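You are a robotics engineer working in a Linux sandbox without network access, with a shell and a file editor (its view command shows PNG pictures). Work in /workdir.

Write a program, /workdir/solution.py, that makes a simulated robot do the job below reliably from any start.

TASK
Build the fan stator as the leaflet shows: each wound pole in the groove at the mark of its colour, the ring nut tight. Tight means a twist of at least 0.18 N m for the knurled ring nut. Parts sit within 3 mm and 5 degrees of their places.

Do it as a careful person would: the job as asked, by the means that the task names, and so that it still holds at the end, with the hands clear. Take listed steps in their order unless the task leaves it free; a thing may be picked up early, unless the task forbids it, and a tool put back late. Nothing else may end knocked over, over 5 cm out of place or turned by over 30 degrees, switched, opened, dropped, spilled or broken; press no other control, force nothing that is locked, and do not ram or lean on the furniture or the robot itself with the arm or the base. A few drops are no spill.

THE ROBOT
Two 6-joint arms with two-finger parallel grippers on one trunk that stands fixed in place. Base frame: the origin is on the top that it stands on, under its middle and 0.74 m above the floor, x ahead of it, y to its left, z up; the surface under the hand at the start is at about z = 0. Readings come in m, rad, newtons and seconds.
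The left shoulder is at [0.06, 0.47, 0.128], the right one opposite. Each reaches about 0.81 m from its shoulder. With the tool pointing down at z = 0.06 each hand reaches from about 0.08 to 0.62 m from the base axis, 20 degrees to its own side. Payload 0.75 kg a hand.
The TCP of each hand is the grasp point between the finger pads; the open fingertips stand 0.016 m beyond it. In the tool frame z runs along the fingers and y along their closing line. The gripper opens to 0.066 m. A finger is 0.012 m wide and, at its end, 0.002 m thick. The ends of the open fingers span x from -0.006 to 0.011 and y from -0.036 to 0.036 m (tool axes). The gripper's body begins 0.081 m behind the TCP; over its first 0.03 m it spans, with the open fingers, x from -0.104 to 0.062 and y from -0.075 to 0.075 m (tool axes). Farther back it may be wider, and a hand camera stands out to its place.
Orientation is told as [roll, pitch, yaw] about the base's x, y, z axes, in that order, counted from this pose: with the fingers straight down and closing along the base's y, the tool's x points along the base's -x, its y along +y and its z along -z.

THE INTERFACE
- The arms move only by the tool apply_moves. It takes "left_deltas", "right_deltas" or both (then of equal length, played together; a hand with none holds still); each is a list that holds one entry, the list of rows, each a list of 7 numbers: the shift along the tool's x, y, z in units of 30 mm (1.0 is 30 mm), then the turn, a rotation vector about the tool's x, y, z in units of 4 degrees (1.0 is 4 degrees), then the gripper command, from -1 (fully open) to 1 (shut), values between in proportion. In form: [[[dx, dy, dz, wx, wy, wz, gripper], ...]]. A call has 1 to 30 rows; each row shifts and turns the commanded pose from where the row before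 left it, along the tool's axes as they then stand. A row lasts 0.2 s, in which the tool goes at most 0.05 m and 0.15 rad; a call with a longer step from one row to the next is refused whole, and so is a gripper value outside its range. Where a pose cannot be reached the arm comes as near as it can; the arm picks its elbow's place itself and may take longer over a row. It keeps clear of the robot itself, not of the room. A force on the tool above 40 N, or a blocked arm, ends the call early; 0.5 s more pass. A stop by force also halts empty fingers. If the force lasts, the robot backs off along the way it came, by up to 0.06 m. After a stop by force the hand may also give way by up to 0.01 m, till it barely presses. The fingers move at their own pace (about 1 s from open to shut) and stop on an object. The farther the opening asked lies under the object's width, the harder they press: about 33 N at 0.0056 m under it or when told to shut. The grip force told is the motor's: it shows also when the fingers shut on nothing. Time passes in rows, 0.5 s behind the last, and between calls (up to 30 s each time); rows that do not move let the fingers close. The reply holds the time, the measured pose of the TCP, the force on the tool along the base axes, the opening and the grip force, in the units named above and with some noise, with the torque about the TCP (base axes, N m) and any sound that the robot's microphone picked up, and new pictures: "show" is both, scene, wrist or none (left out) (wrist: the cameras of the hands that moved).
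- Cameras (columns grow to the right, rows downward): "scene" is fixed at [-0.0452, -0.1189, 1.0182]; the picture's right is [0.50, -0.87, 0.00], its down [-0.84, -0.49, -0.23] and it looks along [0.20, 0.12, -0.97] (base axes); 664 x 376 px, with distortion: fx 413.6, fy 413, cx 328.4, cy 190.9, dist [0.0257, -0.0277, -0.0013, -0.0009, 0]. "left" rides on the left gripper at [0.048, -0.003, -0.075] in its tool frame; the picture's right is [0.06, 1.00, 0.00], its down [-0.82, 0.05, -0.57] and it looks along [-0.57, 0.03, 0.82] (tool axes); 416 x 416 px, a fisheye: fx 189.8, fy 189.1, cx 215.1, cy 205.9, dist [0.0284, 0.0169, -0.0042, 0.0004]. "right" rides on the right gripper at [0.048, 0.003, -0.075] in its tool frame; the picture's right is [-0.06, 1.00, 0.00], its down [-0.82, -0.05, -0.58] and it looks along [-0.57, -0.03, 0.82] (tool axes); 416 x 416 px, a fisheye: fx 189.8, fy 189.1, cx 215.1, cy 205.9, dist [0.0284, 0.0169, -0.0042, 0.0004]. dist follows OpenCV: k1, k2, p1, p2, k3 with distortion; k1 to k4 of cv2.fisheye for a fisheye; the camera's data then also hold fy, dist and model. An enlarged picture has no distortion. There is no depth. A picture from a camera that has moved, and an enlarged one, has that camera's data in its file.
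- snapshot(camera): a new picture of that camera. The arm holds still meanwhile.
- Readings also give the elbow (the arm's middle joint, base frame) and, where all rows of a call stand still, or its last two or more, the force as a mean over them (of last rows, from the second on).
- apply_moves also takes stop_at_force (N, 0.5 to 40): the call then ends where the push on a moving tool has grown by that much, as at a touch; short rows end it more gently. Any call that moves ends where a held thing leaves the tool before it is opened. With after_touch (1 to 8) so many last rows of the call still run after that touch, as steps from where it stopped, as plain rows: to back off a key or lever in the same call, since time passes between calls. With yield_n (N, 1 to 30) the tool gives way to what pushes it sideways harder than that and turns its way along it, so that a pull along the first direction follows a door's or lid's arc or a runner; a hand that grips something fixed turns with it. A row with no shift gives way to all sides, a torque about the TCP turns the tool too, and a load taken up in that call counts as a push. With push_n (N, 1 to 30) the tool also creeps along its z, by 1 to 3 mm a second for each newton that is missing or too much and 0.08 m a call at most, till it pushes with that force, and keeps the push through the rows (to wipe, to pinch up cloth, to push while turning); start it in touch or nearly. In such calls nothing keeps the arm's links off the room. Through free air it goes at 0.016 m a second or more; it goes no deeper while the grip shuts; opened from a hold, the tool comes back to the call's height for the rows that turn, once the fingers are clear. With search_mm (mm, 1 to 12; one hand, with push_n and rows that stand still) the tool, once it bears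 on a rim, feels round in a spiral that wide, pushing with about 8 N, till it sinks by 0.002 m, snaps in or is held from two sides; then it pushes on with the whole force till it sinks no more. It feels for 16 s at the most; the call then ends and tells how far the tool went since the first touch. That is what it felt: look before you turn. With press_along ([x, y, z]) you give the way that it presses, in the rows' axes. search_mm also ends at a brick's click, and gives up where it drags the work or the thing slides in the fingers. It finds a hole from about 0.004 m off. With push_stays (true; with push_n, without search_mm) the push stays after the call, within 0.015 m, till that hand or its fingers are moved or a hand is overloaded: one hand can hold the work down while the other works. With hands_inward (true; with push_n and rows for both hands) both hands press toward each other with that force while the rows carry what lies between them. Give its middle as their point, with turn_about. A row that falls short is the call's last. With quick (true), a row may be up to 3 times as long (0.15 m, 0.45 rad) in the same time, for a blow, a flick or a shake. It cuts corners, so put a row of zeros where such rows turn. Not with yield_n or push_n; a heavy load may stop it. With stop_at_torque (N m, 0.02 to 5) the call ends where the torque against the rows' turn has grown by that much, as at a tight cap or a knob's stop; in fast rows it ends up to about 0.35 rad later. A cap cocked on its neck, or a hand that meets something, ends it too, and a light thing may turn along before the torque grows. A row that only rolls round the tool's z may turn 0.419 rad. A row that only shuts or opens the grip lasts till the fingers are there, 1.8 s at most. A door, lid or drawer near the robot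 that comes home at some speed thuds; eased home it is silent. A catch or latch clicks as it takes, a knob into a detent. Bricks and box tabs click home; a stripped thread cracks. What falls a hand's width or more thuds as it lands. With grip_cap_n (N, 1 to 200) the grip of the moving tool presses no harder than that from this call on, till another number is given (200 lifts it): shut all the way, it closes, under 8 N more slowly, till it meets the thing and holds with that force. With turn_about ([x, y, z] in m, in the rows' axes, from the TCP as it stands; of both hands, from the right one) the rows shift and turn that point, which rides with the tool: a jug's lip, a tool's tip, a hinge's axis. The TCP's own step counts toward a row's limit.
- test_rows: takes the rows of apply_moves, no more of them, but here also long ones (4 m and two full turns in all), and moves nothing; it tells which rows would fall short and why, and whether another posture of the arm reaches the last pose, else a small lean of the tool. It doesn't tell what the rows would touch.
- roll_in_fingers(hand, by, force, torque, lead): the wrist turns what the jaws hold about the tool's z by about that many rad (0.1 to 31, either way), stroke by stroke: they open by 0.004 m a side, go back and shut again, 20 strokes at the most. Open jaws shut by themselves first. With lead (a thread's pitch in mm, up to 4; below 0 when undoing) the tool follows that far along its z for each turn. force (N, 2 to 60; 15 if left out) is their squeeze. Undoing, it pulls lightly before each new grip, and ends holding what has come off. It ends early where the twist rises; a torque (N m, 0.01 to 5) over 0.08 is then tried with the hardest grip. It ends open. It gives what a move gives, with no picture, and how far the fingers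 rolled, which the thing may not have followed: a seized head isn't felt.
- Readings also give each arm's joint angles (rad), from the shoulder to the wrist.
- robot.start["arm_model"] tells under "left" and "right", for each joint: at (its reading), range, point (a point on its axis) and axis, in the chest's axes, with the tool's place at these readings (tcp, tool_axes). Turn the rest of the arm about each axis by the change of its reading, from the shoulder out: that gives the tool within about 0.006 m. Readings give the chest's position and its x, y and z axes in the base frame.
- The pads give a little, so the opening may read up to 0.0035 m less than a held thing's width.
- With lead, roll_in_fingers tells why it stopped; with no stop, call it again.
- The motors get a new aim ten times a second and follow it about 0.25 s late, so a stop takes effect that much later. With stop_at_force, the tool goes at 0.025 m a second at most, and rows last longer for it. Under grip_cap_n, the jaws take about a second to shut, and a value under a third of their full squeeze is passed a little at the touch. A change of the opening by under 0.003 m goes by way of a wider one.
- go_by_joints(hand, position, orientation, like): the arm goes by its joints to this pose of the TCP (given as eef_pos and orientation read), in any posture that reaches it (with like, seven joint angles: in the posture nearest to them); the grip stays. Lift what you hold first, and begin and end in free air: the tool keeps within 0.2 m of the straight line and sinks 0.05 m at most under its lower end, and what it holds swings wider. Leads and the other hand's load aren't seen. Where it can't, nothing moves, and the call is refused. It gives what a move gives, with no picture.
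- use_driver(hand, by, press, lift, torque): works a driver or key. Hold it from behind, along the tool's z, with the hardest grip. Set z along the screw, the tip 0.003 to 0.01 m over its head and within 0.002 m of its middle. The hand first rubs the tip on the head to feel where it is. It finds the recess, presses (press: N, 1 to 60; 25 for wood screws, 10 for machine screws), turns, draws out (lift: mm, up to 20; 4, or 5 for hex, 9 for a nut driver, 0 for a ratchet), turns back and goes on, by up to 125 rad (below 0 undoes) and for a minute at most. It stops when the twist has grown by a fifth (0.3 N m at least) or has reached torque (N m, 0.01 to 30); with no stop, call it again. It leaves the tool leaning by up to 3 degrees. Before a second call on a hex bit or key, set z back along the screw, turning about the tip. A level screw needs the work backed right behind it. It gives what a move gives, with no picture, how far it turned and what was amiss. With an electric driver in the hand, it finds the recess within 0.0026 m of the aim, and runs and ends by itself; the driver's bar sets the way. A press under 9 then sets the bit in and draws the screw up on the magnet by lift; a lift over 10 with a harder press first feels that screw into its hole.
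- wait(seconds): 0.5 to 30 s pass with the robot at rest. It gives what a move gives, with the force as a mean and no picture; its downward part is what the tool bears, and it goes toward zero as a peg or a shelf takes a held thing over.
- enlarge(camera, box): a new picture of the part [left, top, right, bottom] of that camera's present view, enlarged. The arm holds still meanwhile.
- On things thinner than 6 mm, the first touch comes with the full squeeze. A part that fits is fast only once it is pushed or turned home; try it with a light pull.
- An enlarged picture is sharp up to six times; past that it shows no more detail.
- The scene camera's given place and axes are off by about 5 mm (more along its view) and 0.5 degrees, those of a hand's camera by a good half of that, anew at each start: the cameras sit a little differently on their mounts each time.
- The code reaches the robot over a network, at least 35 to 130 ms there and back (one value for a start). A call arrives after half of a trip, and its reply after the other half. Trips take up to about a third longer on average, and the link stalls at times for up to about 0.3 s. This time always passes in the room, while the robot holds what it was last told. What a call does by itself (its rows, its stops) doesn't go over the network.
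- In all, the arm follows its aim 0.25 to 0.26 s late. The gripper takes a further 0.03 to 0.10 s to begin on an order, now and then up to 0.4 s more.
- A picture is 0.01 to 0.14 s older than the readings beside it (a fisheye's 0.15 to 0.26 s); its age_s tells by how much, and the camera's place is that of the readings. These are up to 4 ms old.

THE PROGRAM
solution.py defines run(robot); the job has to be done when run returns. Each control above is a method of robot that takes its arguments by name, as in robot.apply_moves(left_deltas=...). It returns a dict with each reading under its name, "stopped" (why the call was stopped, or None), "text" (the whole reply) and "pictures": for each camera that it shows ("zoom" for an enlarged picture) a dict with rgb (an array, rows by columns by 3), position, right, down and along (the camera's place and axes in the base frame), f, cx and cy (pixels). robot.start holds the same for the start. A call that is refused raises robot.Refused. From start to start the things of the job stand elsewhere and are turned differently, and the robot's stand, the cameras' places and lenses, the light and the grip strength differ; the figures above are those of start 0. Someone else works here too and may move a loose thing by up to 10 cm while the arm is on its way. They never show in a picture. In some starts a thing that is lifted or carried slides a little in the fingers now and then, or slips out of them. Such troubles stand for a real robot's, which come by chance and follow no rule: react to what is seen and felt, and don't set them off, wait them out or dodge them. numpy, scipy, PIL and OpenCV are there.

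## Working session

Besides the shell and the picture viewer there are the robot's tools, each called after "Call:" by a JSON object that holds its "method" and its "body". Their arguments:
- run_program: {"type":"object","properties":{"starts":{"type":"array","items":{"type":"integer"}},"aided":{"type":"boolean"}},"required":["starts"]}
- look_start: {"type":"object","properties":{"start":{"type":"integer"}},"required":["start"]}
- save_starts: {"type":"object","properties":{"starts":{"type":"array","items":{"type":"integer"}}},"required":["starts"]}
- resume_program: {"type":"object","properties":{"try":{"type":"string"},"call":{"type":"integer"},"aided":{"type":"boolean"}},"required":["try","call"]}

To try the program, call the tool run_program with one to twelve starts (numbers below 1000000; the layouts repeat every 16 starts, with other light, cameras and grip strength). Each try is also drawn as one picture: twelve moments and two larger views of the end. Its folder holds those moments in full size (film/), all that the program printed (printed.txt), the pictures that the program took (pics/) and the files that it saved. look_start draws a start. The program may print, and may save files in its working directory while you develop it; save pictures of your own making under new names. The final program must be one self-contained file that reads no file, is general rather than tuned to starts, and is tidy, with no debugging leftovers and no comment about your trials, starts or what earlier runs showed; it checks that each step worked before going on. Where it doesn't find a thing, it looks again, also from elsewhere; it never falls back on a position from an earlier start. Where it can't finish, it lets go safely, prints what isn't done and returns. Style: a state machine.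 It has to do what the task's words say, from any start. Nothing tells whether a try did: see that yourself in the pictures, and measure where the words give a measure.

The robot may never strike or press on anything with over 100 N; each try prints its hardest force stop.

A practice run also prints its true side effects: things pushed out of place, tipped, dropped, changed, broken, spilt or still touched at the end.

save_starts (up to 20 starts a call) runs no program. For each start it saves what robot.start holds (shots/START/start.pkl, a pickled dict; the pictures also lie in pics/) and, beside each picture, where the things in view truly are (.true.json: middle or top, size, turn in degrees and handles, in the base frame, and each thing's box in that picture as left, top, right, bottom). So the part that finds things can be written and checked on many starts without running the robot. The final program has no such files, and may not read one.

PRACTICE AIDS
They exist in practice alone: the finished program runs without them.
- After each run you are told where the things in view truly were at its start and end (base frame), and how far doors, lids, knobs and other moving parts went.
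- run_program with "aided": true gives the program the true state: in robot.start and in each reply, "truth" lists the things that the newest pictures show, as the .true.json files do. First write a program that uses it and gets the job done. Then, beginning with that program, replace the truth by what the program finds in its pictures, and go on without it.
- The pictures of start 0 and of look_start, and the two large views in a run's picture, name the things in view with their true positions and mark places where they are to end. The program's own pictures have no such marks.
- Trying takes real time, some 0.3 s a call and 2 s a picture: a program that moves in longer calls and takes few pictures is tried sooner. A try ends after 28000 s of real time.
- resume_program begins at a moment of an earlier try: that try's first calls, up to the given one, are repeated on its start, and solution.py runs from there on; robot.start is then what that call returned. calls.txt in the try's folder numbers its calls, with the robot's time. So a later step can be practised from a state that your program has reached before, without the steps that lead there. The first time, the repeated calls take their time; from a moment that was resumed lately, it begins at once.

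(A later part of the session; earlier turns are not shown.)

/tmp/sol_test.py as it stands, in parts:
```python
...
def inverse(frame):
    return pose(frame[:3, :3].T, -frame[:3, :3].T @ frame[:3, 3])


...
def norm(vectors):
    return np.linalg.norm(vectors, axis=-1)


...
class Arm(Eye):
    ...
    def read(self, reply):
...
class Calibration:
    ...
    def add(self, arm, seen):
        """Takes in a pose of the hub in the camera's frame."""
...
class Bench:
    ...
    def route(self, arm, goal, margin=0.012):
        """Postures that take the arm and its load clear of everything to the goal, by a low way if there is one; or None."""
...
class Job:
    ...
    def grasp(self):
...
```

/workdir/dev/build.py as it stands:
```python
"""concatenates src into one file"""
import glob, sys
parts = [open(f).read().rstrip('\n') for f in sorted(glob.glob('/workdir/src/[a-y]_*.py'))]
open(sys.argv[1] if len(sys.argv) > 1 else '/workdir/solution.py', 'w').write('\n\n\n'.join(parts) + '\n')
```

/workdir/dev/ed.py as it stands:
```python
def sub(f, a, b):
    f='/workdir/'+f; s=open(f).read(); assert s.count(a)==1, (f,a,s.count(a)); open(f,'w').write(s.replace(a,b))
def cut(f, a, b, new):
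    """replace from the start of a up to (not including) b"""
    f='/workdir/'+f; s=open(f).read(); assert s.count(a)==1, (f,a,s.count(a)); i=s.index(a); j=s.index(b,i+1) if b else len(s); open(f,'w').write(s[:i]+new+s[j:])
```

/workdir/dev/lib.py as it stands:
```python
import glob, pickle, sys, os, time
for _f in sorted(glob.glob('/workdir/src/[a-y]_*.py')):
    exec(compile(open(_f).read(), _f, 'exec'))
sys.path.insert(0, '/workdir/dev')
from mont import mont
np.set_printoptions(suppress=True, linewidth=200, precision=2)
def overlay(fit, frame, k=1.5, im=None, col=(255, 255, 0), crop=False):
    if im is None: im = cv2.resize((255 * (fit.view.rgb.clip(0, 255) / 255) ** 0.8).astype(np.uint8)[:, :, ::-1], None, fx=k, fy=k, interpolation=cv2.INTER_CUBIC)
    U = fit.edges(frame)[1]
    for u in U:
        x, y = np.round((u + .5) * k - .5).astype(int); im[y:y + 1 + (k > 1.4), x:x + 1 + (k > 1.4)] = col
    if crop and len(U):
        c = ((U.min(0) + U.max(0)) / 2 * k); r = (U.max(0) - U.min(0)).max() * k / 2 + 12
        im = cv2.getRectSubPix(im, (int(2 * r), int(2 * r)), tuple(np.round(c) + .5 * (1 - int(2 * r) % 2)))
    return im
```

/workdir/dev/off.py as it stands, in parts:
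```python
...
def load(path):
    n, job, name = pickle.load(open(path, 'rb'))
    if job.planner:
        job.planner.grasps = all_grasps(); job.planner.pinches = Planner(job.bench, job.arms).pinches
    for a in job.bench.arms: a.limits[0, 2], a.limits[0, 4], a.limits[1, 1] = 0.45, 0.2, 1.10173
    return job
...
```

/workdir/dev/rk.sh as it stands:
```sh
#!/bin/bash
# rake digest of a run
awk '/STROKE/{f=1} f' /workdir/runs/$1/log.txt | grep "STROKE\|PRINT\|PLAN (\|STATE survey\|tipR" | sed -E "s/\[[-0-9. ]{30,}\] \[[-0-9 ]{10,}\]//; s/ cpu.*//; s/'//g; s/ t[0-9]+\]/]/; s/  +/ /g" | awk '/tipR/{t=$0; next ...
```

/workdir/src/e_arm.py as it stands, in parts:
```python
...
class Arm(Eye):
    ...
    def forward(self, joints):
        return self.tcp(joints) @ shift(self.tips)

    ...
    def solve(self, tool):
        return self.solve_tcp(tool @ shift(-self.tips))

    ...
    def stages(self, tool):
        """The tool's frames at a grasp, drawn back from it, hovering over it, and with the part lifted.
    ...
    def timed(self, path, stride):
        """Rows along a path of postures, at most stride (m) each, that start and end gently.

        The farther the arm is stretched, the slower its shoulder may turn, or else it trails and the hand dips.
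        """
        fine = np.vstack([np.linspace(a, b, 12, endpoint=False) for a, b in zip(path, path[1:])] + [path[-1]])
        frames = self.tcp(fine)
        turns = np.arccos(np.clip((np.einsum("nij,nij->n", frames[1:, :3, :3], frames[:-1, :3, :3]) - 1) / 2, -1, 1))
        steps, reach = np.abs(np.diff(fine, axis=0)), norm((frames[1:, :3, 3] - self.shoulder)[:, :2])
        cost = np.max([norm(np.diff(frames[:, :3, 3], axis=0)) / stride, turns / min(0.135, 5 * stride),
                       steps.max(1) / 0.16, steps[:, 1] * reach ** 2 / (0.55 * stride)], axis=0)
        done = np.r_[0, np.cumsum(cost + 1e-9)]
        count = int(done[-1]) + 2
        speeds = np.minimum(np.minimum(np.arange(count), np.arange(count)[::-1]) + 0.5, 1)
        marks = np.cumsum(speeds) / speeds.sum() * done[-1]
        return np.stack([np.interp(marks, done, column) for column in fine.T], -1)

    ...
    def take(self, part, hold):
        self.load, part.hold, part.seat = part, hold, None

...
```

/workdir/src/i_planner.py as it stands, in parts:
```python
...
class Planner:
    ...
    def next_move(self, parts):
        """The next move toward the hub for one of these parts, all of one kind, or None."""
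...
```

```bash
cd /workdir; cp -r src keep/src_068; for s in 62 94; do echo == $s; grep -n -B14 -A6 "PRINT An arm was held up: .*\(blocked\|out of reach\)" runs/068_start$s/log.txt | sed -E 's/  +/ /g' | cut -c1-230; done
```

```text
== 62
307-[292 t410] STATE approach real 483
308-[294 t415] examine right yellow pole OK 0.88 [85 316 24] ('up', [0.00 0.03 1.00], 'low', [0.8]) true-err [5 -3 1] tilt 0 cpu 0.8
309-[295 t415] examine no view blue pole [34 182 23]
310-[295 t415] track blue pole False 0.41 [34.2 181.9 22.8] up [0.01 0.00 1.00] true-err [4 -0 -0] tilt 0
311-[295 t415] STATE choose real 489
312-[295 t415] PLAN ('8.0', 'right', 'yellow pole', [85 316 24], 'up', [0.0 0.0 1.0], 'z', [-0.5 0.7 -0.5], 'y', [-1 -1 0], [46 2 38], 'op 66', 'ROUGH 17', ('stand', [71 -112 23], [0.0 0.0 1.0])) cpu 0.8
313-[295 t415] STATE approach real 491
314-[297 t418] examine right yellow pole OK 0.89 [85 316 24] ('up', [-0.00 0.03 1.00], 'low', [0.8]) true-err [5 -3 1] tilt 0 cpu 0.8
315-[298 t418] examine no view blue pole [34 182 23]
316-[298 t418] track blue pole False 0.42 [34.2 181.9 22.8] up [0.01 0.00 1.00] true-err [4 -0 -0] tilt 0
317-[298 t418] STATE grasp real 494
318-[300 t422] track yellow pole True 0.39 [84.7 317.1 22.7] up [0.00 0.01 1.00] true-err [5 -2 -0] tilt 0
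319-[304 t435] close_in err [-5.9 -1.4 -1.8] [0.4 -0.4 -0.1]
320-[305 t437] play right {'grip_cap_n': 200} [] tool [91.7 316.9 44.4] op 0.0173 T 0.03 G 33.1
321:[305 t437] PRINT An arm was held up: out of reach
322-[305 t437] STATE recover real 503
323-[305 t437] STATE put_aside real 503
324-[308 t444] load yellow pole True [0.37 0.41 0.43] [85.2 320.1 82.0] up [-0.07 0.10 0.99] true-err [4 -2 -0] tilt 8 hold [45.5 3.0 44.4] [-0.51 0.72 -0.46] 
325-[308 t444] STATE set_down real 509
326-[308 t444] route right 3 cpu 0.1
327-[310 t449] load yellow pole True [0.26 0.38 0.39] [194.8 136.4 89.5] up [-0.01 0.04 1.00] true-err [4 -3 1] tilt 1 hold [44.9 4.0 44.1] [-0.51 0.70 -0.50] 
--
589-[579 t951] route right 3 cpu 0.1
590-[581 t960] examine right blue pole OK 1.15 [350 248 13] ('up', [0.31 0.95 0.00], 'low', [1.1]) true-err [3 -4 1] tilt 90 cpu 0.8
591-[582 t960] STATE choose real 1131
592-[582 t960] PLAN ('8.4', 'right', 'blue pole', [350 248 13], 'up', [0.3 0.9 0.0], 'z', [-0.9 -0.3 -0.2], 'y', [-0 0 1], [45 4 21], 'op 66', 'ROUGH 47', ('stand', [271 138 20], [0.3 1.0 0.0])) cpu 2.2
593-[582 t960] STATE approach real 1134
594-[584 t965] examine right blue pole OK 1.15 [351 249 12] ('up', [0.31 0.95 -0.00], 'low', [0.3]) true-err [4 -3 -0] tilt 90 cpu 1.0
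595-[585 t965] STATE grasp real 1140
596-[587 t968] track blue pole True 0.53 [349.8 247.5 12.1] up [0.32 0.95 0.01] true-err [3 -5 0] tilt 90
597-[591 t979] close_in err [-4.3 -2.2 -1.9] [0.3 -0.1 0.5]
598-[592 t981] play right {'grip_cap_n': 200} [] tool [354.1 244.2 23.2] op 0.044 T -0.02 G 32.9
599-[594 t984] load blue pole True [0.13 0.13 0.41] [353.0 248.0 56.9] up [0.42 0.91 0.03] true-err [1 -5 -1] tilt 90 hold [48.8 9.1 21.5] [-0.98 -0.19 -0.09] 
600-[594 t984] STATE set_down real 1154
601-[594 t984] route right 2 cpu 0.3
602-[595 t986] play right {} ['stops so far: 1', 'stopped in row 5 (right hand): the arm was blocked; the commanded pose is now the measured one'] tool [373.0 214.8 43.4] op 0.044 T 0.0 G 33.0
603:[596 t986] PRINT An arm was held up: stopped in row 5 (right hand): the arm was blocked; the commanded pose is now the measured one
604-[596 t986] STATE recover real 1157
605-[596 t986] STATE put_aside real 1157
606-[597 t993] play right {} ['stops so far: 1'] tool [371.8 213.6 83.8] op 0.044 T 0.05 G 32.2
607-[598 t994] play right {} ['stops so far: 1'] tool [371.5 213.0 89.0] op 0.044 T 0.0 G 32.4
608-[599 t994] load blue pole True [0.20 0.78 0.77] [376.3 219.5 78.0] up [0.31 0.91 -0.29] true-err [3 -3 -0] tilt 107 hold [50.4 8.4 22.4] [-0.96 -0.29 0.03] 
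609-[599 t994] STATE set_down real 1164
== 94
180-[185 t269] STATE choose real 305
181-[185 t269] PLAN ('8.7', 'right', 'yellow pole', [84 318 23], 'up', [-0.0 -0.0 1.0], 'z', [-0.5 0.7 -0.4], 'y', [-1 -1 -0], [44 5 39], 'op 66', 'ROUGH 17', ('stand', [71 -113 23], [0.0 0.0 1.0])) cpu 0.8
182-[185 t269] STATE approach real 306
183-[187 t275] examine right yellow pole OK 0.88 [85 316 24] ('up', [-0.01 0.02 1.00], 'low', [0.9]) true-err [4 -3 1] tilt 0 cpu 0.9
184-[188 t275] examine no view blue pole [33 181 22]
185-[188 t275] track blue pole False 0.37 [33.4 180.9 21.9] up [0.01 0.01 1.00] true-err [3 -1 -1] tilt 0
186-[188 t275] STATE grasp real 312
187-[190 t278] track yellow pole True 0.35 [84.9 317.2 22.8] up [0.00 0.00 1.00] true-err [4 -2 -0] tilt 0
188-[193 t290] close_in err [1.2 0.1 -0.0] [-0.2 -0.1 0.2]
189-[194 t291] play right {'grip_cap_n': 200} [] tool [92.8 317.3 37.8] op 0.017 T 0.01 G 32.7
190-[196 t294] load yellow pole True [0.39 0.41 0.35] [86.2 316.7 72.1] up [0.01 -0.01 1.00] true-err [4 -2 0] tilt 1 hold [44.9 3.9 37.7] [-0.49 0.75 -0.44] 
191-[196 t294] STATE set_down real 324
192-[196 t294] route right 3 cpu 0.2
193-[197 t297] play right {} ['stops so far: 1', 'stopped in row 7 (right hand): the arm was blocked; the commanded pose is now the measured one'] tool [111.0 295.0 77.2] op 0.017 T -0.02 G 33.2
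194:[198 t298] PRINT An arm was held up: stopped in row 7 (right hand): the arm was blocked; the commanded pose is now the measured one
195-[198 t298] STATE recover real 326
196-[198 t298] STATE put_aside real 326
197-[199 t300] play right {} ['stops so far: 1'] tool [110.3 295.4 117.7] op 0.017 T 0.01 G 33.1
198-[200 t300] load yellow pole True [0.37 0.38 0.33] [104.5 292.8 102.6] up [0.13 -0.10 0.99] true-err [3 -2 1] tilt 9 hold [44.9 3.9 37.7] [-0.49 0.75 -0.44] 
199-[200 t300] STATE set_down real 330
200-[200 t300] route right 3 cpu 0.1
```

```bash
cd /workdir; for s in 78 62 94; do echo == $s; dev/rk.sh 068_start$s 150 | grep "STROKE\|tipR\|PRINT" | head -24; done
```

```text
== 78
[375] STROKE blue pole slope 17 tip R 0.847 z 0.046 top R 0.841..0.854 z 0.044 [1.179 1.202 0.546 0.057 0.120 -1.629]
[395] STROKE blue pole slope 17 tip R 0.847 z 0.046 top R 0.841..0.854 z 0.044 [1.179 1.202 0.546 0.057 0.120 -1.629]
[399] STROKE blue pole slope 17 tip R 0.847 z 0.046 top R 0.841..0.854 z 0.044 [1.179 1.202 0.546 0.057 0.120 -1.629]
[408] STROKE blue pole slope 16 tip R 0.846 z 0.046 top R 0.841..0.854 z 0.044 [1.179 1.206 0.555 0.073 0.090 -1.645]
[409] tipR 844.0 z 88.1 [([0.373, 0.318, 0.023], 0)]
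[411] STROKE blue pole slope 16 tip R 0.848 z 0.046 top R 0.840..0.854 z 0.045 [1.179 1.216 0.534 0.065 0.100 -1.637]
[416] tipR 790.8 z 85.9 [([0.373, 0.318, 0.023], 0)]
[419] STROKE blue pole slope 16 tip R 0.847 z 0.047 top R 0.841..0.855 z 0.045 [1.180 1.205 0.554 0.072 0.091 -1.644]
[420] tipR 845.7 z 88.8 [([0.373, 0.318, 0.023], 0)]
[422] STROKE blue pole slope 16 tip R 0.848 z 0.047 top R 0.840..0.854 z 0.046 [1.179 1.215 0.535 0.065 0.100 -1.638]
[427] tipR 792.9 z 88.1 [([0.373, 0.321, 0.023], 0)]
[430] STROKE blue pole slope 16 tip R 0.848 z 0.048 top R 0.844..0.857 z 0.046 [1.181 1.216 0.521 0.053 0.122 -1.625]
[431] tipR 845.9 z 86.8 [([0.373, 0.321, 0.023], 0)]
[433] STROKE blue pole slope 16 tip R 0.848 z 0.047 top R 0.843..0.857 z 0.045 [1.181 1.214 0.536 0.065 0.100 -1.637]
[435] PRINT An arm was held up: stopped in row 6 (right hand): the held thing left the tool; the commanded pose is now the measured one
[435] PRINT The connection ring has slipped out of the fingers.
[439] STROKE blue pole slope 17 tip R 0.847 z 0.047 top R 0.843..0.857 z 0.045 [1.181 1.205 0.528 0.047 0.144 -1.619]
[439] STROKE blue pole slope 17 tip R 0.847 z 0.047 top R 0.843..0.857 z 0.045 [1.181 1.205 0.528 0.047 0.144 -1.619]
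[439] STROKE blue pole slope 17 tip R 0.847 z 0.047 top R 0.843..0.857 z 0.045 [1.181 1.205 0.528 0.047 0.144 -1.619]
[439] STROKE blue pole slope 17 tip R 0.847 z 0.047 top R 0.843..0.857 z 0.045 [1.181 1.205 0.528 0.047 0.144 -1.619]
[439] STROKE blue pole slope 17 tip R 0.847 z 0.047 top R 0.843..0.857 z 0.045 [1.181 1.205 0.528 0.047 0.144 -1.619]
[441] PRINT Not done, because a blue pole could not be brought to the hub. Still to fit: blue pole, connection ring, ring nut - the nut is not tight.
== 62
[494] STROKE blue pole slope 18 tip R 0.848 z 0.046 top R 0.841..0.854 z 0.044 [1.179 1.213 0.518 0.048 0.146 -1.621]
[515] STROKE blue pole slope 18 tip R 0.848 z 0.046 top R 0.841..0.854 z 0.044 [1.179 1.213 0.518 0.048 0.146 -1.621]
[518] STROKE blue pole slope 18 tip R 0.848 z 0.046 top R 0.841..0.854 z 0.044 [1.179 1.213 0.518 0.048 0.146 -1.621]
[521] STROKE blue pole slope 18 tip R 0.848 z 0.046 top R 0.841..0.854 z 0.044 [1.179 1.213 0.518 0.048 0.146 -1.621]
[524] STROKE blue pole slope 18 tip R 0.848 z 0.046 top R 0.841..0.854 z 0.044 [1.179 1.213 0.518 0.048 0.146 -1.621]
[533] STROKE blue pole slope 16 tip R 0.849 z 0.045 top R 0.841..0.854 z 0.044 [1.179 1.217 0.534 0.078 0.100 -1.651]
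[534] tipR 847.9 z 89.7 [([0.373, 0.318, 0.023], 0)]
[536] STROKE blue pole slope 17 tip R 0.847 z 0.047 top R 0.841..0.854 z 0.045 [1.178 1.207 0.524 0.053 0.145 -1.626]
[541] tipR 790.2 z 87.9 [([0.373, 0.319, 0.023], 0)]
[544] STROKE blue pole slope 18 tip R 0.846 z 0.049 top R 0.843..0.856 z 0.047 [1.179 1.206 0.505 0.042 0.183 -1.615]
[545] tipR 844.2 z 90.9 [([0.373, 0.319, 0.023], 0)]
[547] STROKE blue pole slope 16 tip R 0.848 z 0.047 top R 0.842..0.856 z 0.046 [1.179 1.208 0.545 0.079 0.098 -1.652]
[552] tipR 792.6 z 87.9 [([0.36, 0.289, 0.012], 90)]
[555] STROKE blue pole slope 23 tip R 0.840 z 0.031 top R 0.811..0.831 z 0.034 [1.175 1.200 0.521 0.050 0.242 -1.624]
[556] tipR 836.9 z 69.5 [([0.36, 0.289, 0.012], 90)]
[558] STROKE blue pole slope 24 tip R 0.837 z 0.030 top R 0.812..0.832 z 0.033 [1.175 1.197 0.509 0.042 0.284 -1.616]
[567] tipR 779.6 z 74.0 [([0.347, 0.252, 0.012], 90)]
[596] PRINT An arm was held up: stopped in row 5 (right hand): the arm was blocked; the commanded pose is now the measured one
[885] PRINT The stator is built, and the ring nut is tight with 0.31 N m.
== 94
[406] STROKE blue pole slope 17 tip R 0.849 z 0.046 top R 0.841..0.855 z 0.045 [1.179 1.217 0.524 0.061 0.118 -1.633]
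[426] STROKE blue pole slope 17 tip R 0.849 z 0.046 top R 0.841..0.855 z 0.045 [1.179 1.217 0.524 0.061 0.118 -1.633]
[429] STROKE blue pole slope 17 tip R 0.849 z 0.046 top R 0.841..0.855 z 0.045 [1.179 1.217 0.524 0.061 0.118 -1.633]
[432] STROKE blue pole slope 17 tip R 0.849 z 0.046 top R 0.841..0.855 z 0.045 [1.179 1.217 0.524 0.061 0.118 -1.633]
[435] STROKE blue pole slope 17 tip R 0.849 z 0.046 top R 0.841..0.855 z 0.045 [1.179 1.217 0.524 0.061 0.118 -1.633]
[444] STROKE blue pole slope 16 tip R 0.849 z 0.045 top R 0.841..0.855 z 0.045 [1.178 1.218 0.531 0.083 0.102 -1.656]
[445] tipR 846.8 z 88.2 [([0.373, 0.318, 0.023], 0)]
[447] STROKE blue pole slope 17 tip R 0.847 z 0.047 top R 0.841..0.854 z 0.046 [1.177 1.204 0.538 0.067 0.125 -1.640]
[452] tipR 789.6 z 88.4 [([0.373, 0.319, 0.023], 0)]
[455] STROKE blue pole slope 16 tip R 0.848 z 0.047 top R 0.842..0.855 z 0.045 [1.178 1.219 0.528 0.083 0.103 -1.656]
[456] tipR 846.5 z 89.4 [([0.373, 0.319, 0.023], 0)]
[458] STROKE blue pole slope 16 tip R 0.848 z 0.048 top R 0.841..0.855 z 0.047 [1.176 1.217 0.527 0.083 0.106 -1.656]
[463] tipR 792.9 z 90.1 [([0.36, 0.288, 0.012], 90)]
[466] STROKE blue pole slope 22 tip R 0.836 z 0.032 top R 0.810..0.831 z 0.034 [1.175 1.175 0.589 0.069 0.183 -1.644]
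[467] tipR 833.7 z 65.2 [([0.36, 0.288, 0.012], 90)]
[469] STROKE blue pole slope 23 tip R 0.838 z 0.030 top R 0.810..0.830 z 0.033 [1.175 1.203 0.523 0.053 0.237 -1.628]
[478] tipR 782.4 z 86.9 [([0.346, 0.253, 0.012], 90)]
[770] PRINT The stator is built, and the ring nut is tight with 0.32 N m.
```

```bash
cd /workdir; cat dev/harness.py | head -60; ls runs/068_start62 | grep -v "^z\|^ck"; grep -n "blocked" runs/06[2378]*/printed.txt | cut -c1-120
```

```text
"""dev only: logs calls, pickles checkpoints"""
import pickle, time, cv2, numpy as np
class Logged:
    def __init__(s, robot, base=0):
        s.r = robot; s.start = robot.start; s.Refused = robot.Refused; s.log = []; s.f = open('log.txt', 'w'); s.base = base; s.t = robot.start.get('t', 0); s.truth = {}; s.t0 = time.time(); s.note(robot.start)
    def note(s, r):
        if r.get('truth'): s.last_truth = r['truth']
        for t in r.get('truth') or []: s.truth[(t['name'], tuple(t['centre']))] = t
    def p(s, *a): print('[%d t%.0f]' % (s.n, s.t), *a, file=s.f, flush=True)
    @property
    def n(s): return s.base + len(s.log)
    def __getattr__(s, name):
        if name.startswith('_') or name in ('r', 'last_truth'): raise AttributeError(name)
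        def call(**k):
            t = time.time(); r = getattr(s.r, name)(**k); s.t = r.get('t', s.t); s.note(r)
            s.log.append((name, k, r, time.time() - t)); return r
        return call
    def save(s): pickle.dump((s.start, s.log), open('log.pkl', 'wb'))
def save_view(view, name): cv2.imwrite(name + '.png', (255 * (view.rgb.clip(0, 255) / 255) ** 0.8).astype(np.uint8)[:, :, ::-1])
calls.txt
end.pkl
film
film.png
log.txt
motion.pkl
pics
printed.txt
solution.py
runs/068_start62/printed.txt:3:An arm was held up: stopped in row 5 (right hand): the arm was blocked; the commanded pos
runs/068_start94/printed.txt:4:An arm was held up: stopped in row 7 (right hand): the arm was blocked; the commanded pos
```

```bash
cd /workdir/dev; cat > t_blk.py <<'E'
from off import *
np.set_printoptions(precision=3,suppress=True,linewidth=200)
for run,ck,stop in (('068_start62',582,(373.0,214.8,43.4)),('068_start94',185,(111,295,77.2))):
    job=load('/workdir/runs/%s/ck%04d.pkl'%(run,ck)); arm=job.arms[0]; pl=job.planner
    part=max((p for p in job.bench.parts if p.seat is None and p.kind==(BLUE if ck==582 else YELLOW)),key=lambda p:norm(p.middle-arm.shoulder))
    m=pl.next_move([part]); T=part.frame@m.grasp.frame
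    q0=arm.solve(arm.stages(T)[3]); arm.reading=q0-arm.offsets; arm.command=arm.reading-arm.lag(q0,0); arm.opening=arm.opening_asked=m.grasp.width; arm.take(part,inverse(m.grasp.frame))
    goal=arm.solve(arm.stages(m.stand@m.grasp.frame)[3]); way=job.bench.route(arm,goal)
    print(run,'q0',q0,'way',np.array(way), 'offsets',arm.offsets)
    w=arm.timed(np.vstack([q0,way]),0.045)
    for q in w[:14]: print('  ',q,(arm.forward(q)[:3,3]*1e3).round(), 'told J5 %.3f'%(q-arm.offsets)[4])
E
python t_blk.py; sed -n '590,600p' ../runs/068_start62/calls.txt | cut -c1-200
```

```text
068_start62 q0 [ 1.183  1.133  0.426  0.006  0.623 -0.007] way [[ 1.168  1.054  0.452  0.089  0.687 -0.13 ]
 [ 1.012  0.732  1.057  0.965  0.946 -1.421]
 [ 0.998  0.75   1.147  1.049  0.93  -1.544]] offsets [ 0.     0.    -0.001 -0.022  0.009 -0.007]
   [ 1.179  1.112  0.433  0.028  0.64  -0.039] [351. 242.  89.] told J5 0.630
   [ 1.171  1.07   0.447  0.072  0.674 -0.105] [349. 238. 109.] told J5 0.665
   [ 1.156  1.03   0.498  0.155  0.707 -0.227] [345. 230. 111.] told J5 0.697
   [ 1.138  0.991  0.57   0.261  0.738 -0.383] [338. 219. 104.] told J5 0.728
   [ 1.119  0.953  0.643  0.366  0.769 -0.538] [331. 208. 100.] told J5 0.759
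   [ 1.1    0.914  0.716  0.471  0.8   -0.693] [322. 197.  98.] told J5 0.790
   [ 1.081  0.875  0.789  0.576  0.831 -0.848] [312. 186.  98.] told J5 0.822
   [ 1.063  0.837  0.861  0.682  0.862 -1.003] [303. 175. 101.] told J5 0.853
   [ 1.044  0.798  0.934  0.787  0.893 -1.159] [293. 164. 106.] told J5 0.884
   [ 1.025  0.759  1.007  0.892  0.924 -1.314] [284. 154. 113.] told J5 0.915
   [ 1.007  0.739  1.091  0.997  0.94  -1.468] [277. 143. 106.] told J5 0.930
   [ 0.998  0.75   1.147  1.049  0.93  -1.544] [275. 136.  85.] told J5 0.921
068_start94 q0 [ 1.529  1.132  0.456  0.025  0.437 -0.027] way [[ 1.485  0.927  0.502  0.115  0.62  -0.214]
 [ 1.028  0.157  1.914  1.061  1.379 -2.172]
 [ 0.984  0.216  2.136  1.151  1.341 -2.358]] offsets [-0.    -0.001 -0.001 -0.021  0.01  -0.004]
   [ 1.524  1.112  0.46   0.033  0.455 -0.046] [ 93. 317. 110.] told J5 0.445
   [ 1.516  1.071  0.469  0.051  0.491 -0.083] [ 98. 313. 130.] told J5 0.481
   [ 1.507  1.03   0.479  0.069  0.528 -0.12 ] [102. 308. 151.] told J5 0.517
   [ 1.498  0.988  0.488  0.088  0.565 -0.158] [106. 302. 172.] told J5 0.555
   [ 1.489  0.946  0.498  0.106  0.603 -0.197] [110. 295. 193.] told J5 0.592
   [ 1.47   0.901  0.548  0.146  0.645 -0.278] [118. 283. 195.] told J5 0.634
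   [ 1.443  0.856  0.632  0.202  0.69  -0.395] [128. 267. 182.] told J5 0.679
   [ 1.414  0.807  0.721  0.261  0.737 -0.517] [136. 248. 170.] told J5 0.727
   [ 1.384  0.756  0.815  0.324  0.788 -0.648] [143. 226. 158.] told J5 0.778
   [ 1.351  0.701  0.915  0.392  0.842 -0.787] [148. 201. 148.] told J5 0.832
   [ 1.316  0.642  1.024  0.464  0.9   -0.937] [150. 171. 139.] told J5 0.890
   [ 1.279  0.581  1.136  0.54   0.961 -1.094] [150. 140. 132.] told J5 0.950
   [ 1.243  0.519  1.249  0.616  1.022 -1.251] [146. 107. 129.] told J5 1.011
   [ 1.206  0.457  1.362  0.691  1.082 -1.407] [140.  75. 128.] told J5 1.072
590 978.0 s apply_moves
591 979.3 s apply_moves
592 981.0 s apply_moves
593 983.5 s apply_moves
594 983.6 s enlarge
595 985.8 s apply_moves
596 986.5 s go_by_joints
597 993.1 s apply_moves
598 994.3 s apply_moves
599 994.3 s enlarge
600 997.8 s apply_moves
```

```bash
cd /workdir; python - <<'E'
import sys; sys.path.insert(0,'dev')
from ed import *
sub('src/e_arm.py','''                       steps.max(1) / 0.16, steps[:, 1] * reach ** 2 / (0.55 * stride)], axis=0)''',
'''                       steps.max(1) / 0.16, steps[:, 1] * np.maximum(reach ** 2 / (0.55 * stride), 190 * reach ** 5)], axis=0)''')
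E
cat src/a_geometry.py; sed -n 1,5p src/b_shapes.py; sed -n 33,95p src/b_shapes.py; sed -n 1,99p src/c_camera.py
```

```text
import collections
import contextlib
import functools
import itertools

import cv2
import numpy as np
from scipy.optimize import least_squares
from scipy.spatial import ConvexHull
from scipy.spatial.transform import Rotation

MM = 0.001
DEG = np.pi / 180
X, Y, Z = np.eye(3)
TOOL_DOWN = np.diag([-1.0, 1.0, -1.0])


# ---------------------------------------------------------------- poses

def turn(vector):
    return cv2.Rodrigues(np.asarray(vector, float))[0]


def turn_vector(matrix):
    return Rotation.from_matrix(matrix).as_rotvec()


def pose(rotation=np.eye(3), position=(0, 0, 0)):
    out = np.eye(4)
    out[:3, :3], out[:3, 3] = rotation, position
    return out


def shift(vector):
    return pose(position=vector)


def inverse(frame):
    return pose(frame[:3, :3].T, -frame[:3, :3].T @ frame[:3, 3])


def apply(frame, points):
    return np.asarray(points) @ frame[:3, :3].T + frame[:3, 3]


def nudged(frame, step, pivot=(0, 0, 0)):
    """The frame shifted by step[:3] and turned by step[3:] about its own point pivot."""
    rotation = turn(step[3:]) @ frame[:3, :3]
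    return pose(rotation, apply(frame, pivot) + step[:3] - rotation @ pivot)


def difference(goal, frame, pivot=(0, 0, 0)):
    """The step for which nudged(frame, step, pivot) is the goal."""
    return np.r_[apply(goal, pivot) - apply(frame, pivot), turn_vector(goal[:3, :3] @ frame[:3, :3].T)]


def norm(vectors):
    return np.linalg.norm(vectors, axis=-1)


def unit(vectors):
    return vectors / np.maximum(norm(vectors), 1e-12)[..., None]


def heading(angle):
    return np.array([np.cos(angle), np.sin(angle), 0.0])


def wrapped(angle):
    return (angle + np.pi) % (2 * np.pi) - np.pi


def swing(start, end):
    """The smallest rotation that takes one direction to another."""
    axis = np.cross(start, end)
    return turn(unit(axis) * np.arctan2(norm(axis), start @ end))


def raster(count, cell):
    """A square of points round the origin, in the plane of x and y."""
    steps = (np.arange(count) - (count - 1) / 2) * cell
    return np.stack(np.meshgrid(steps, steps, [0.0]), -1)[:, :, 0]


def tool_down(yaw, position):
    return pose(turn(Z * yaw) @ TOOL_DOWN, position)
# ---------------------------------------------------------------- shapes of the parts

NOTHING, STEEL, PLASTIC, COPPER, CREAM, RED, YELLOW, BLUE, BLACK, BRASS, TRACK, TIN = range(12)



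    def cast(self, eye, directions):
        """Distance to the first solid along each ray from the eye, and that solid's number or -1."""
        slope = self.normals @ directions.T.astype(np.float32)
        slope[slope == 0] = 1e-9
        reach = -(self.normals @ eye + self.offsets).astype(np.float32)[:, None] / slope
        entries, exits = np.where(slope < 0, reach, 0), np.where(slope > 0, reach, 9)
        distance, solid = np.full(len(directions), 9.0), np.full(len(directions), -1)
        for index, (a, b) in enumerate(zip(self.first_plane, np.r_[self.first_plane[1:], len(slope)])):
            entry = entries[a:b].max(0)
            hit = (entry < exits[a:b].min(0)) & (entry < distance)
            distance[hit], solid[hit] = entry[hit], index
        return distance, solid

    def gap(self, points):
        """How far points lie outside the shape at least; below zero inside it."""
        gaps = norm(points - self.centre) - self.radius
        near = gaps < 45 * MM
        if near.any():
            heights = points[near].astype(np.float32) @ self.normals.T + self.offsets.astype(np.float32)
            gaps[near] = np.maximum.reduceat(heights, self.first_plane, axis=1).min(1)
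        return gaps

    def material_of(self, solid):
        return np.where(solid < 0, NOTHING, self.materials[solid])

    def outline(self, eye, wanted):
        """Edge points seen from the eye: place, direction across, foreshortening, material behind and ahead."""
        sight = unit(self.points - eye)
        front_left, front_right = (sight * self.left).sum(1) < 0, (sight * self.right).sum(1) < 0
        sharp = (self.left * self.right).sum(1) < 0.75
        across = np.cross(sight, self.tangents)
        chosen = wanted & ((front_left ^ front_right) | (front_left & front_right & sharp)) & (norm(across) > 0.2)
        points, across, lengths, owners = self.points[chosen], unit(across[chosen]), norm(across[chosen]), self.owners[chosen]
        depth = norm(points - eye)
        (d0, s0), (d1, s1) = (self.cast(eye, unit(points + side * across - eye)) for side in (-0.15 * MM, 0.15 * MM))
        m0, m1 = self.material_of(s0), self.material_of(s1)
        seen = (np.minimum(d0, d1) > depth - 1.2 * MM) & ((s0 == owners) | (s1 == owners))
        crease = ((m0 == STEEL) | (m0 == BRASS)) & ((s0 == s1) | (np.abs(d0 - d1) > 3 * MM))
        keep = seen & ((m0 != m1) | crease)
        return points[keep], across[keep], lengths[keep], m0[keep], m1[keep]


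def prism(polygon, bottom, top):
    return np.array([(x, y, z) for z in (bottom, top) for x, y in polygon], float)


def mirrored(half):
    return list(half) + [(x, -y) for x, y in half]


def circle(radius, count=32):
    return [radius * heading(2 * np.pi * k / count)[:2] for k in range(count)]


def block(near, far, half_width, bottom, top, bevel=0.0):
    corners = prism(mirrored([(near, half_width), (far, half_width)]), bottom, top)
    inward = np.sign(corners.mean(0) - corners) * bevel
    return np.vstack([corners + inward * (1 - axis) for axis in (X, Y, Z)]) if bevel else corners


def winding(x, half_width, bottom, top, radius):
    arc = [(radius * np.cos(a), radius * np.sin(a)) for a in np.linspace(0, np.pi / 2, 4)]
# ---------------------------------------------------------------- pictures

TABLE_TINT = np.array([0.79, 1.0, 0.88])
# Tints are red - green and green - blue, as shares of the brightness, and how much lighter than its ground it is.
COLOUR = {NOTHING: (-0.02, 0.01, 0), STEEL: (0, 0, 0), BLACK: (0, 0, 0), CREAM: (0.01, 0.065, 0), BRASS: (0.04, 0.11, 0),
          COPPER: (0.21, 0.15, 0), RED: (0.35, 0.01, 0), YELLOW: (0.08, 0.26, 0), BLUE: (-0.09, -0.23, 0),
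          TRACK: (0.08, 0.06, 0.1), TIN: (0, 0.02, 0)}
# Middle and half width of the hue in degrees, and the least strength of the tint.
HUES = {RED: (0, 13, 0.13), COPPER: (36, 22, 0.10), YELLOW: (75, 15, 0.14), BLUE: (248, 18, 0.12),
        BRASS: (75, 22, 0.05)}


class View:
    """One picture, white-balanced, with its lens and the camera's frame."""

    def __init__(self, picture, gains, frame):
        self.picture, self.frame = picture, frame
        self.rgb = np.asarray(picture["rgb"], np.float32) * np.float32(gains)
        self.focus = np.array([picture["f"], picture.get("fy", picture["f"])])
        self.middle = np.array([picture["cx"], picture["cy"]])
        self.model, self.dist = picture.get("model"), np.array(picture.get("dist", ()), float)
        self.size = np.array(self.rgb.shape[1::-1])
        smooth = cv2.GaussianBlur(self.rgb, (0, 0), 0.7)
        red, green, blue = cv2.split(smooth)
        total = red + green + blue + 20
        self.chroma = cv2.merge([(red - green) / total, (green - blue) / total])
        self.light = np.log(smooth + 15)
        self.tint = np.dstack([self.chroma, 0.2 * self.light[..., 0]])

    def merged(self, width):
        """The view with dark lines up to this width in pixels filled in."""
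        kernel = cv2.getStructuringElement(cv2.MORPH_ELLIPSE, (int(width) | 1,) * 2)
        return View(dict(self.picture, rgb=cv2.morphologyEx(self.rgb, cv2.MORPH_CLOSE, kernel)), np.ones(3), self.frame)

    def share(self, material, darker=0.35):
        """For each pixel, from 0 to 1, how much it has the colour of this material; black is so much darker than most."""
        if material == BLACK:
            light = self.light.mean(2)
            return np.clip((np.percentile(light, 75) - light - darker) / 0.2, 0, 1) * np.float32(norm(self.chroma) < 0.05)
        middle, half, least = HUES[material]
        strength, hue = cv2.cartToPolar(*cv2.split(self.chroma), angleInDegrees=True)
        off = np.abs((hue - middle + 180) % 360 - 180)
        return np.clip(0.5 + (half - off) / 6, 0, 1) * np.clip(0.5 + (strength / least - 1) * 2, 0, 1)

    def pixels(self, points):
        """Where points, given in the camera's frame, show in the picture."""
        if self.model == "fisheye":
            radius = norm(points[..., :2])
            angle = np.arctan2(radius, points[..., 2])
            bent = angle * np.polyval(np.r_[self.dist[::-1], 1], angle ** 2)
            flat = points[..., :2] * (bent / np.maximum(radius, 1e-9))[..., None]
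        else:
            flat = points[..., :2] / np.maximum(points[..., 2:], 1e-4)
            if self.model == "radial":
                square = np.minimum((flat ** 2).sum(-1, keepdims=True), 1.5)
                flat = flat * (1 + self.dist[0] * square + self.dist[1] * square ** 2)
        return flat * self.focus + self.middle

    def project(self, points):
        return self.pixels(apply(inverse(self.frame), points))

    def inside(self, pixels, margin=0):
        return ((pixels >= margin) & (pixels <= self.size - 1 - margin)).all(-1)

    def ray(self, pixel):
        """The direction, in the base frame, in which a pixel looks."""
        flat = np.zeros(2)
        for _ in range(12):
            angle = norm(flat)
            direction = np.r_[unit(flat) * np.sin(angle), np.cos(angle)]
            flat = flat + 0.7 * (pixel - self.pixels(direction)) / self.focus
        return self.frame[:3, :3] @ direction


def sample(image, pixels):
    return cv2.remap(image, pixels.astype(np.float32), None, cv2.INTER_LINEAR, borderMode=cv2.BORDER_REPLICATE)


def camera_frame(picture):
    axes = np.array([picture["right"], picture["down"], picture["along"]]).T
    return pose(Rotation.from_matrix(axes).as_matrix(), picture["position"])


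def facing(direction):
    """A camera's axes when it is swung to look along this direction."""
    return swing(Z, unit(direction))


class Eye:
    """A camera of the robot; its colours are balanced on the green bench."""

    def __init__(self, robot, name):
        self.robot, self.name = robot, name
        self.gains, self.bench_pixels = np.ones(3), 2000
        self.place = camera_frame(robot.start["pictures"][name])
        self.balance(robot.start["pictures"][name])
        self.lens = View(robot.start["pictures"][name], self.gains, self.place)

    @property
```

```bash
cd /workdir; sed -n 1,59p src/d_finders.py; sed -n '/^MARK_PLACES/,$p' src/d_finders.py; cat src/f_calibration.py; python dev/build.py /tmp/sol_test.py; python - <<'E'
import ast,re,collections
s=open('/tmp/sol_test.py').read(); t=ast.parse(s)
words=collections.Counter(re.findall(r'[A-Za-z_]\w*',s))
defs=set()
for n in ast.walk(t):
    if isinstance(n,(ast.FunctionDef,ast.ClassDef)): defs.add(n.name)
    if isinstance(n,ast.Name) and isinstance(n.ctx,ast.Store): defs.add(n.id)
    if isinstance(n,ast.Attribute) and isinstance(n.ctx,ast.Store): defs.add(n.attr)
    if isinstance(n,ast.alias): defs.add((n.asname or n.name).split('.')[-1])
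    if isinstance(n,ast.arg): defs.add(n.arg)
print('used once:',[d for d in defs if words[d]<2])
top=collections.Counter(n.name for n in t.body if isinstance(n,(ast.FunctionDef,ast.ClassDef))); print('dup',[k for k,v in top.items() if v>1])
print('long',[(i+1,len(l)) for i,l in enumerate(s.split('\n')) if len(l)>132], len(s.split('\n')))
loads={n.attr for n in ast.walk(t) if isinstance(n,ast.Attribute) and isinstance(n.ctx,ast.Load)}
print('attr never read',{n.attr for n in ast.walk(t) if isinstance(n,ast.Attribute) and isinstance(n.ctx,ast.Store)}-loads)
for f in ast.walk(t):
    if isinstance(f,ast.FunctionDef):
        st={n.id for n in ast.walk(f) if isinstance(n,ast.Name) and isinstance(n.ctx,ast.Store)}|{a.arg for a in f.args.args}; ld={n.id for n in ast.walk(f) if isinstance(n,ast.Name) and isinstance(n.ctx,ast.Load)}
        u=st-ld-{'_','self'}
        if u: print(f.name,u)
E
```

```text
# ---------------------------------------------------------------- finding parts in a close picture

# Which way is up, in its own frame, for a pole that stands, lies on a side or lies on its shoe.
POLE_RESTS = unit(np.array([(0, 0, 1), (0.31, 0.95, 0), (0.31, -0.95, 0), (-1, 0, 0)]))


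class PoleFinder:
    """Gives a pole's whole pose: outlines from all sides make the guesses, edges refine them."""
    CELLS, CELL, PLAY, DISTANCE = 30, 2 * MM, 4, 0.15

    def __init__(self, count=260):
        height = 1 - (2 * np.arange(count) + 1) / count
        around = np.arange(count) * np.pi * (3 - 5 ** 0.5)
        self.sights = [facing(np.sqrt(1 - h * h) * heading(a) + h * Z) for h, a in zip(height, around)]
        rays = unit(raster(self.CELLS, self.CELL).reshape(-1, 3) + self.DISTANCE * Z)
        outlines = []
        for sight in self.sights:
            seen = POLE.material_of(POLE.cast(POLE.centre - self.DISTANCE * sight[:, 2], rays @ sight.T)[1])
            for material in (PLASTIC, COPPER):
                mask = (seen == material).astype(np.float32).reshape(self.CELLS, -1)
                outlines.append(cv2.GaussianBlur(mask, (0, 0), 0.5))
        self.outlines = np.array(outlines).reshape(count, -1)

    def guesses(self, view, shares, point):
        """Likely poses, in the camera's frame, of the pole whose middle is near the point."""
        plastic, copper = (cv2.GaussianBlur(s, (0, 0), 0.35 * self.CELL * view.focus[0] / point[2]) for s in shares)
        gains = cv2.merge([2.0 * plastic - 0.8 + 0.2 * copper, 1.6 * copper - 0.7 + 0.2 * plastic])
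        grid = raster(self.CELLS + 2 * self.PLAY, self.CELL)
        turns = [facing(point) @ turn(Z * a) for a in np.arange(0, 360, 12) * DEG]
        scores = []
        for axes in turns:
            patch = sample(gains, view.pixels(point + grid @ axes.T))
            windows = np.lib.stride_tricks.sliding_window_view(patch, (self.CELLS, self.CELLS), (0, 1))
            scores.append(self.outlines @ windows.reshape(-1, self.outlines.shape[1]).T)
        scores = np.array(scores)
        best, place = scores.max(2), scores.argmax(2)
        rotations = np.einsum("aij,bkj->abik", np.array(turns), np.array(self.sights))
        up = np.einsum("i,abij->abj", view.frame[2, :3], rotations)
        choices = [(np.where(up @ rest > np.cos(16 * DEG), best, -1e9).argmax(), rest) for rest in POLE_RESTS]
        free = np.where(up[..., 2] > -0.4, best, -1e9).ravel()
        for _ in range(4):
            index = free.argmax()
            choices.append((index, up.reshape(-1, 3)[index]))
            free[np.einsum("abij,ij->ab", rotations, rotations.reshape(-1, 3, 3)[index]).ravel() > 2.8] = -1e9
        frames = []
        for index, upward in choices:
            a, b = np.unravel_index(index, best.shape)
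            if best[a, b] > 0.6 * best.max():
                row, column = np.array(divmod(place[a, b], 2 * self.PLAY + 1)) - self.PLAY
                middle = point + turns[a] @ np.array([column, row, 0]) * self.CELL
                frames.append(pose(rotations[a, b] @ swing(upward, up[a, b]), middle) @ shift(-POLE.centre))
        return frames

    @staticmethod
    def agreement(view, shares, frame):
        """How well the plastic and the copper of a pole at this pose cover those of the picture, 0 to 1."""
        middle = apply(frame, POLE.centre)
        points = middle + raster(56, 1.05 * MM).reshape(-1, 3) @ facing(middle).T
        solid = POLE.cast(inverse(frame)[:3, 3], unit(points) @ frame[:3, :3])[1]
MARK_PLACES = np.array([heading(PITCH * k) * MARK_RADIUS + Z * DISC_TOP for k in range(GROOVES)])


def blobs(mask, least):
    _, _, stats, middles = cv2.connectedComponentsWithStats(mask.astype(np.uint8))
    return middles[1:][stats[1:, cv2.CC_STAT_AREA] >= least]


def guess_hub(view, before, filled):
    """The rough pose at which the hub's ring of colours shows best: marks, and terminals at the filled grooves."""
    cell = 2 * MM
    grid = raster(300, cell) + before[:3, 3] * (1, 1, 0)
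    places = [turn(Z * PITCH * k) @ TERMINAL + DISC_TOP * Z if k in filled else MARK_PLACES[k] for k in range(GROOVES)]
    shares, spots = [view.share(colour) for colour in MARKS], []
    for k, place in enumerate(places):
        points = grid + place * Z
        pixels = view.project(points)
        visible = view.inside(pixels) & (apply(inverse(view.frame), points)[..., 2] > 0)
        share = sample(shares[k % 3], pixels) * np.float32(visible)
        spots.append(cv2.blur(share, (5, 5)) + cv2.blur(cv2.dilate(share, np.ones((3, 3))), (3, 3)) - 2 * cv2.blur(share, (17, 17)))
    found = []
    for yaw in np.arange(0, 360, 3) * DEG:
        steps = np.round(places @ turn(Z * yaw).T / cell).astype(int)
        score = sum(np.roll(spot, (-y, -x), (0, 1)) for spot, (x, y, _) in zip(spots, steps))
        found.append((score.max() + 0.3 * heading(yaw) @ before[:3, 0], yaw, *grid.reshape(-1, 3)[score.argmax(), :2]))
    _, yaw, x, y = max(found)
    return pose(turn(Z * yaw), (x, y, 0))


def hub_by_marks(view, frame):
    """The hub's pose in the camera's frame, from a rough one and its coloured marks; None if too few show."""
    expected = view.pixels(apply(frame, MARK_PLACES))
    scale = view.focus[0] / frame[2, 3] * MM
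    spots = [np.vstack([blobs(view.share(colour) > 0.5, 25 * scale ** 2), [(1e4, 1e4)]]) for colour in MARKS]
    best, matches = 0, []
    for move in (spot - expected[k] for k in range(GROOVES) for spot in spots[k % 3][:-1]):
        gaps = [norm(spots[k % 3] - expected[k] - move) / scale for k in range(GROOVES)]
        score = sum(max(0, 11 - gap.min()) for gap in gaps)
        if score > best and norm(move) < 60 * scale:
            best, matches = score, [(k, spots[k % 3][gap.argmin()]) for k, gap in enumerate(gaps) if gap.min() < 11]
    if len(matches) < 5:
        return None
    numbers, pixels = map(np.array, zip(*matches))

    def misses(step):
        return np.r_[(view.pixels(apply(nudged(frame, step), MARK_PLACES[numbers])) - pixels).ravel(), step * np.repeat([30, 8], 3)]

    return nudged(frame, least_squares(misses, np.zeros(6), loss="soft_l1", x_scale=0.01).x)
# ---------------------------------------------------------------- the hub as the yardstick of both arms

class Calibration:
    """Finds the hub's place, the joints' offsets and the cameras' seats from pictures of the hub."""
    DOUBT = np.r_[0.03, 0.02, 0.02, 0.05, 0.05, 0.05, [0.003] * 3, [0.006] * 3]

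    def __init__(self, arms, hub):
        self.arms, self.hub, self.sightings = arms, hub, []
        self.values = np.zeros(24)

    def add(self, arm, seen):
        """Takes in a pose of the hub in the camera's frame."""
        self.sightings.append((self.arms.index(arm), arm.reading, seen))
        first = self.hub

        def settings(x):
            return x[:24].reshape(2, 12), nudged(first, np.r_[x[24:26], 0, 0, 0, x[26]])

        def misses(x):
            values, hub = settings(x)
            out = [(values / self.DOUBT).ravel(), x[24:]]
            for index, reading, frame in self.sightings:
                one = self.arms[index]
                camera = one.tcp(reading + values[index, :6]) @ nudged(one.mount_given, values[index, 6:])
                out.append(difference(camera @ frame, hub, 0.03 * Z) / np.repeat([1 * MM, 0.3 * DEG], 3))
            return np.concatenate(out)

        x = least_squares(misses, np.r_[self.values, 0, 0, 0], loss="soft_l1", f_scale=2, x_scale=0.01, max_nfev=12).x
        values, self.hub = settings(x)
        self.values = x[:24]
        for one, value in zip(self.arms, values):
            one.offsets, one.mount = value[:6], nudged(one.mount_given, value[6:])
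used once: ['PLATE_TOP', 'BOARD_TOP']
dup []
long [(1427, 134), (1669, 140)] 2466
attr never read set()
all_grasps {'grasps'}
```

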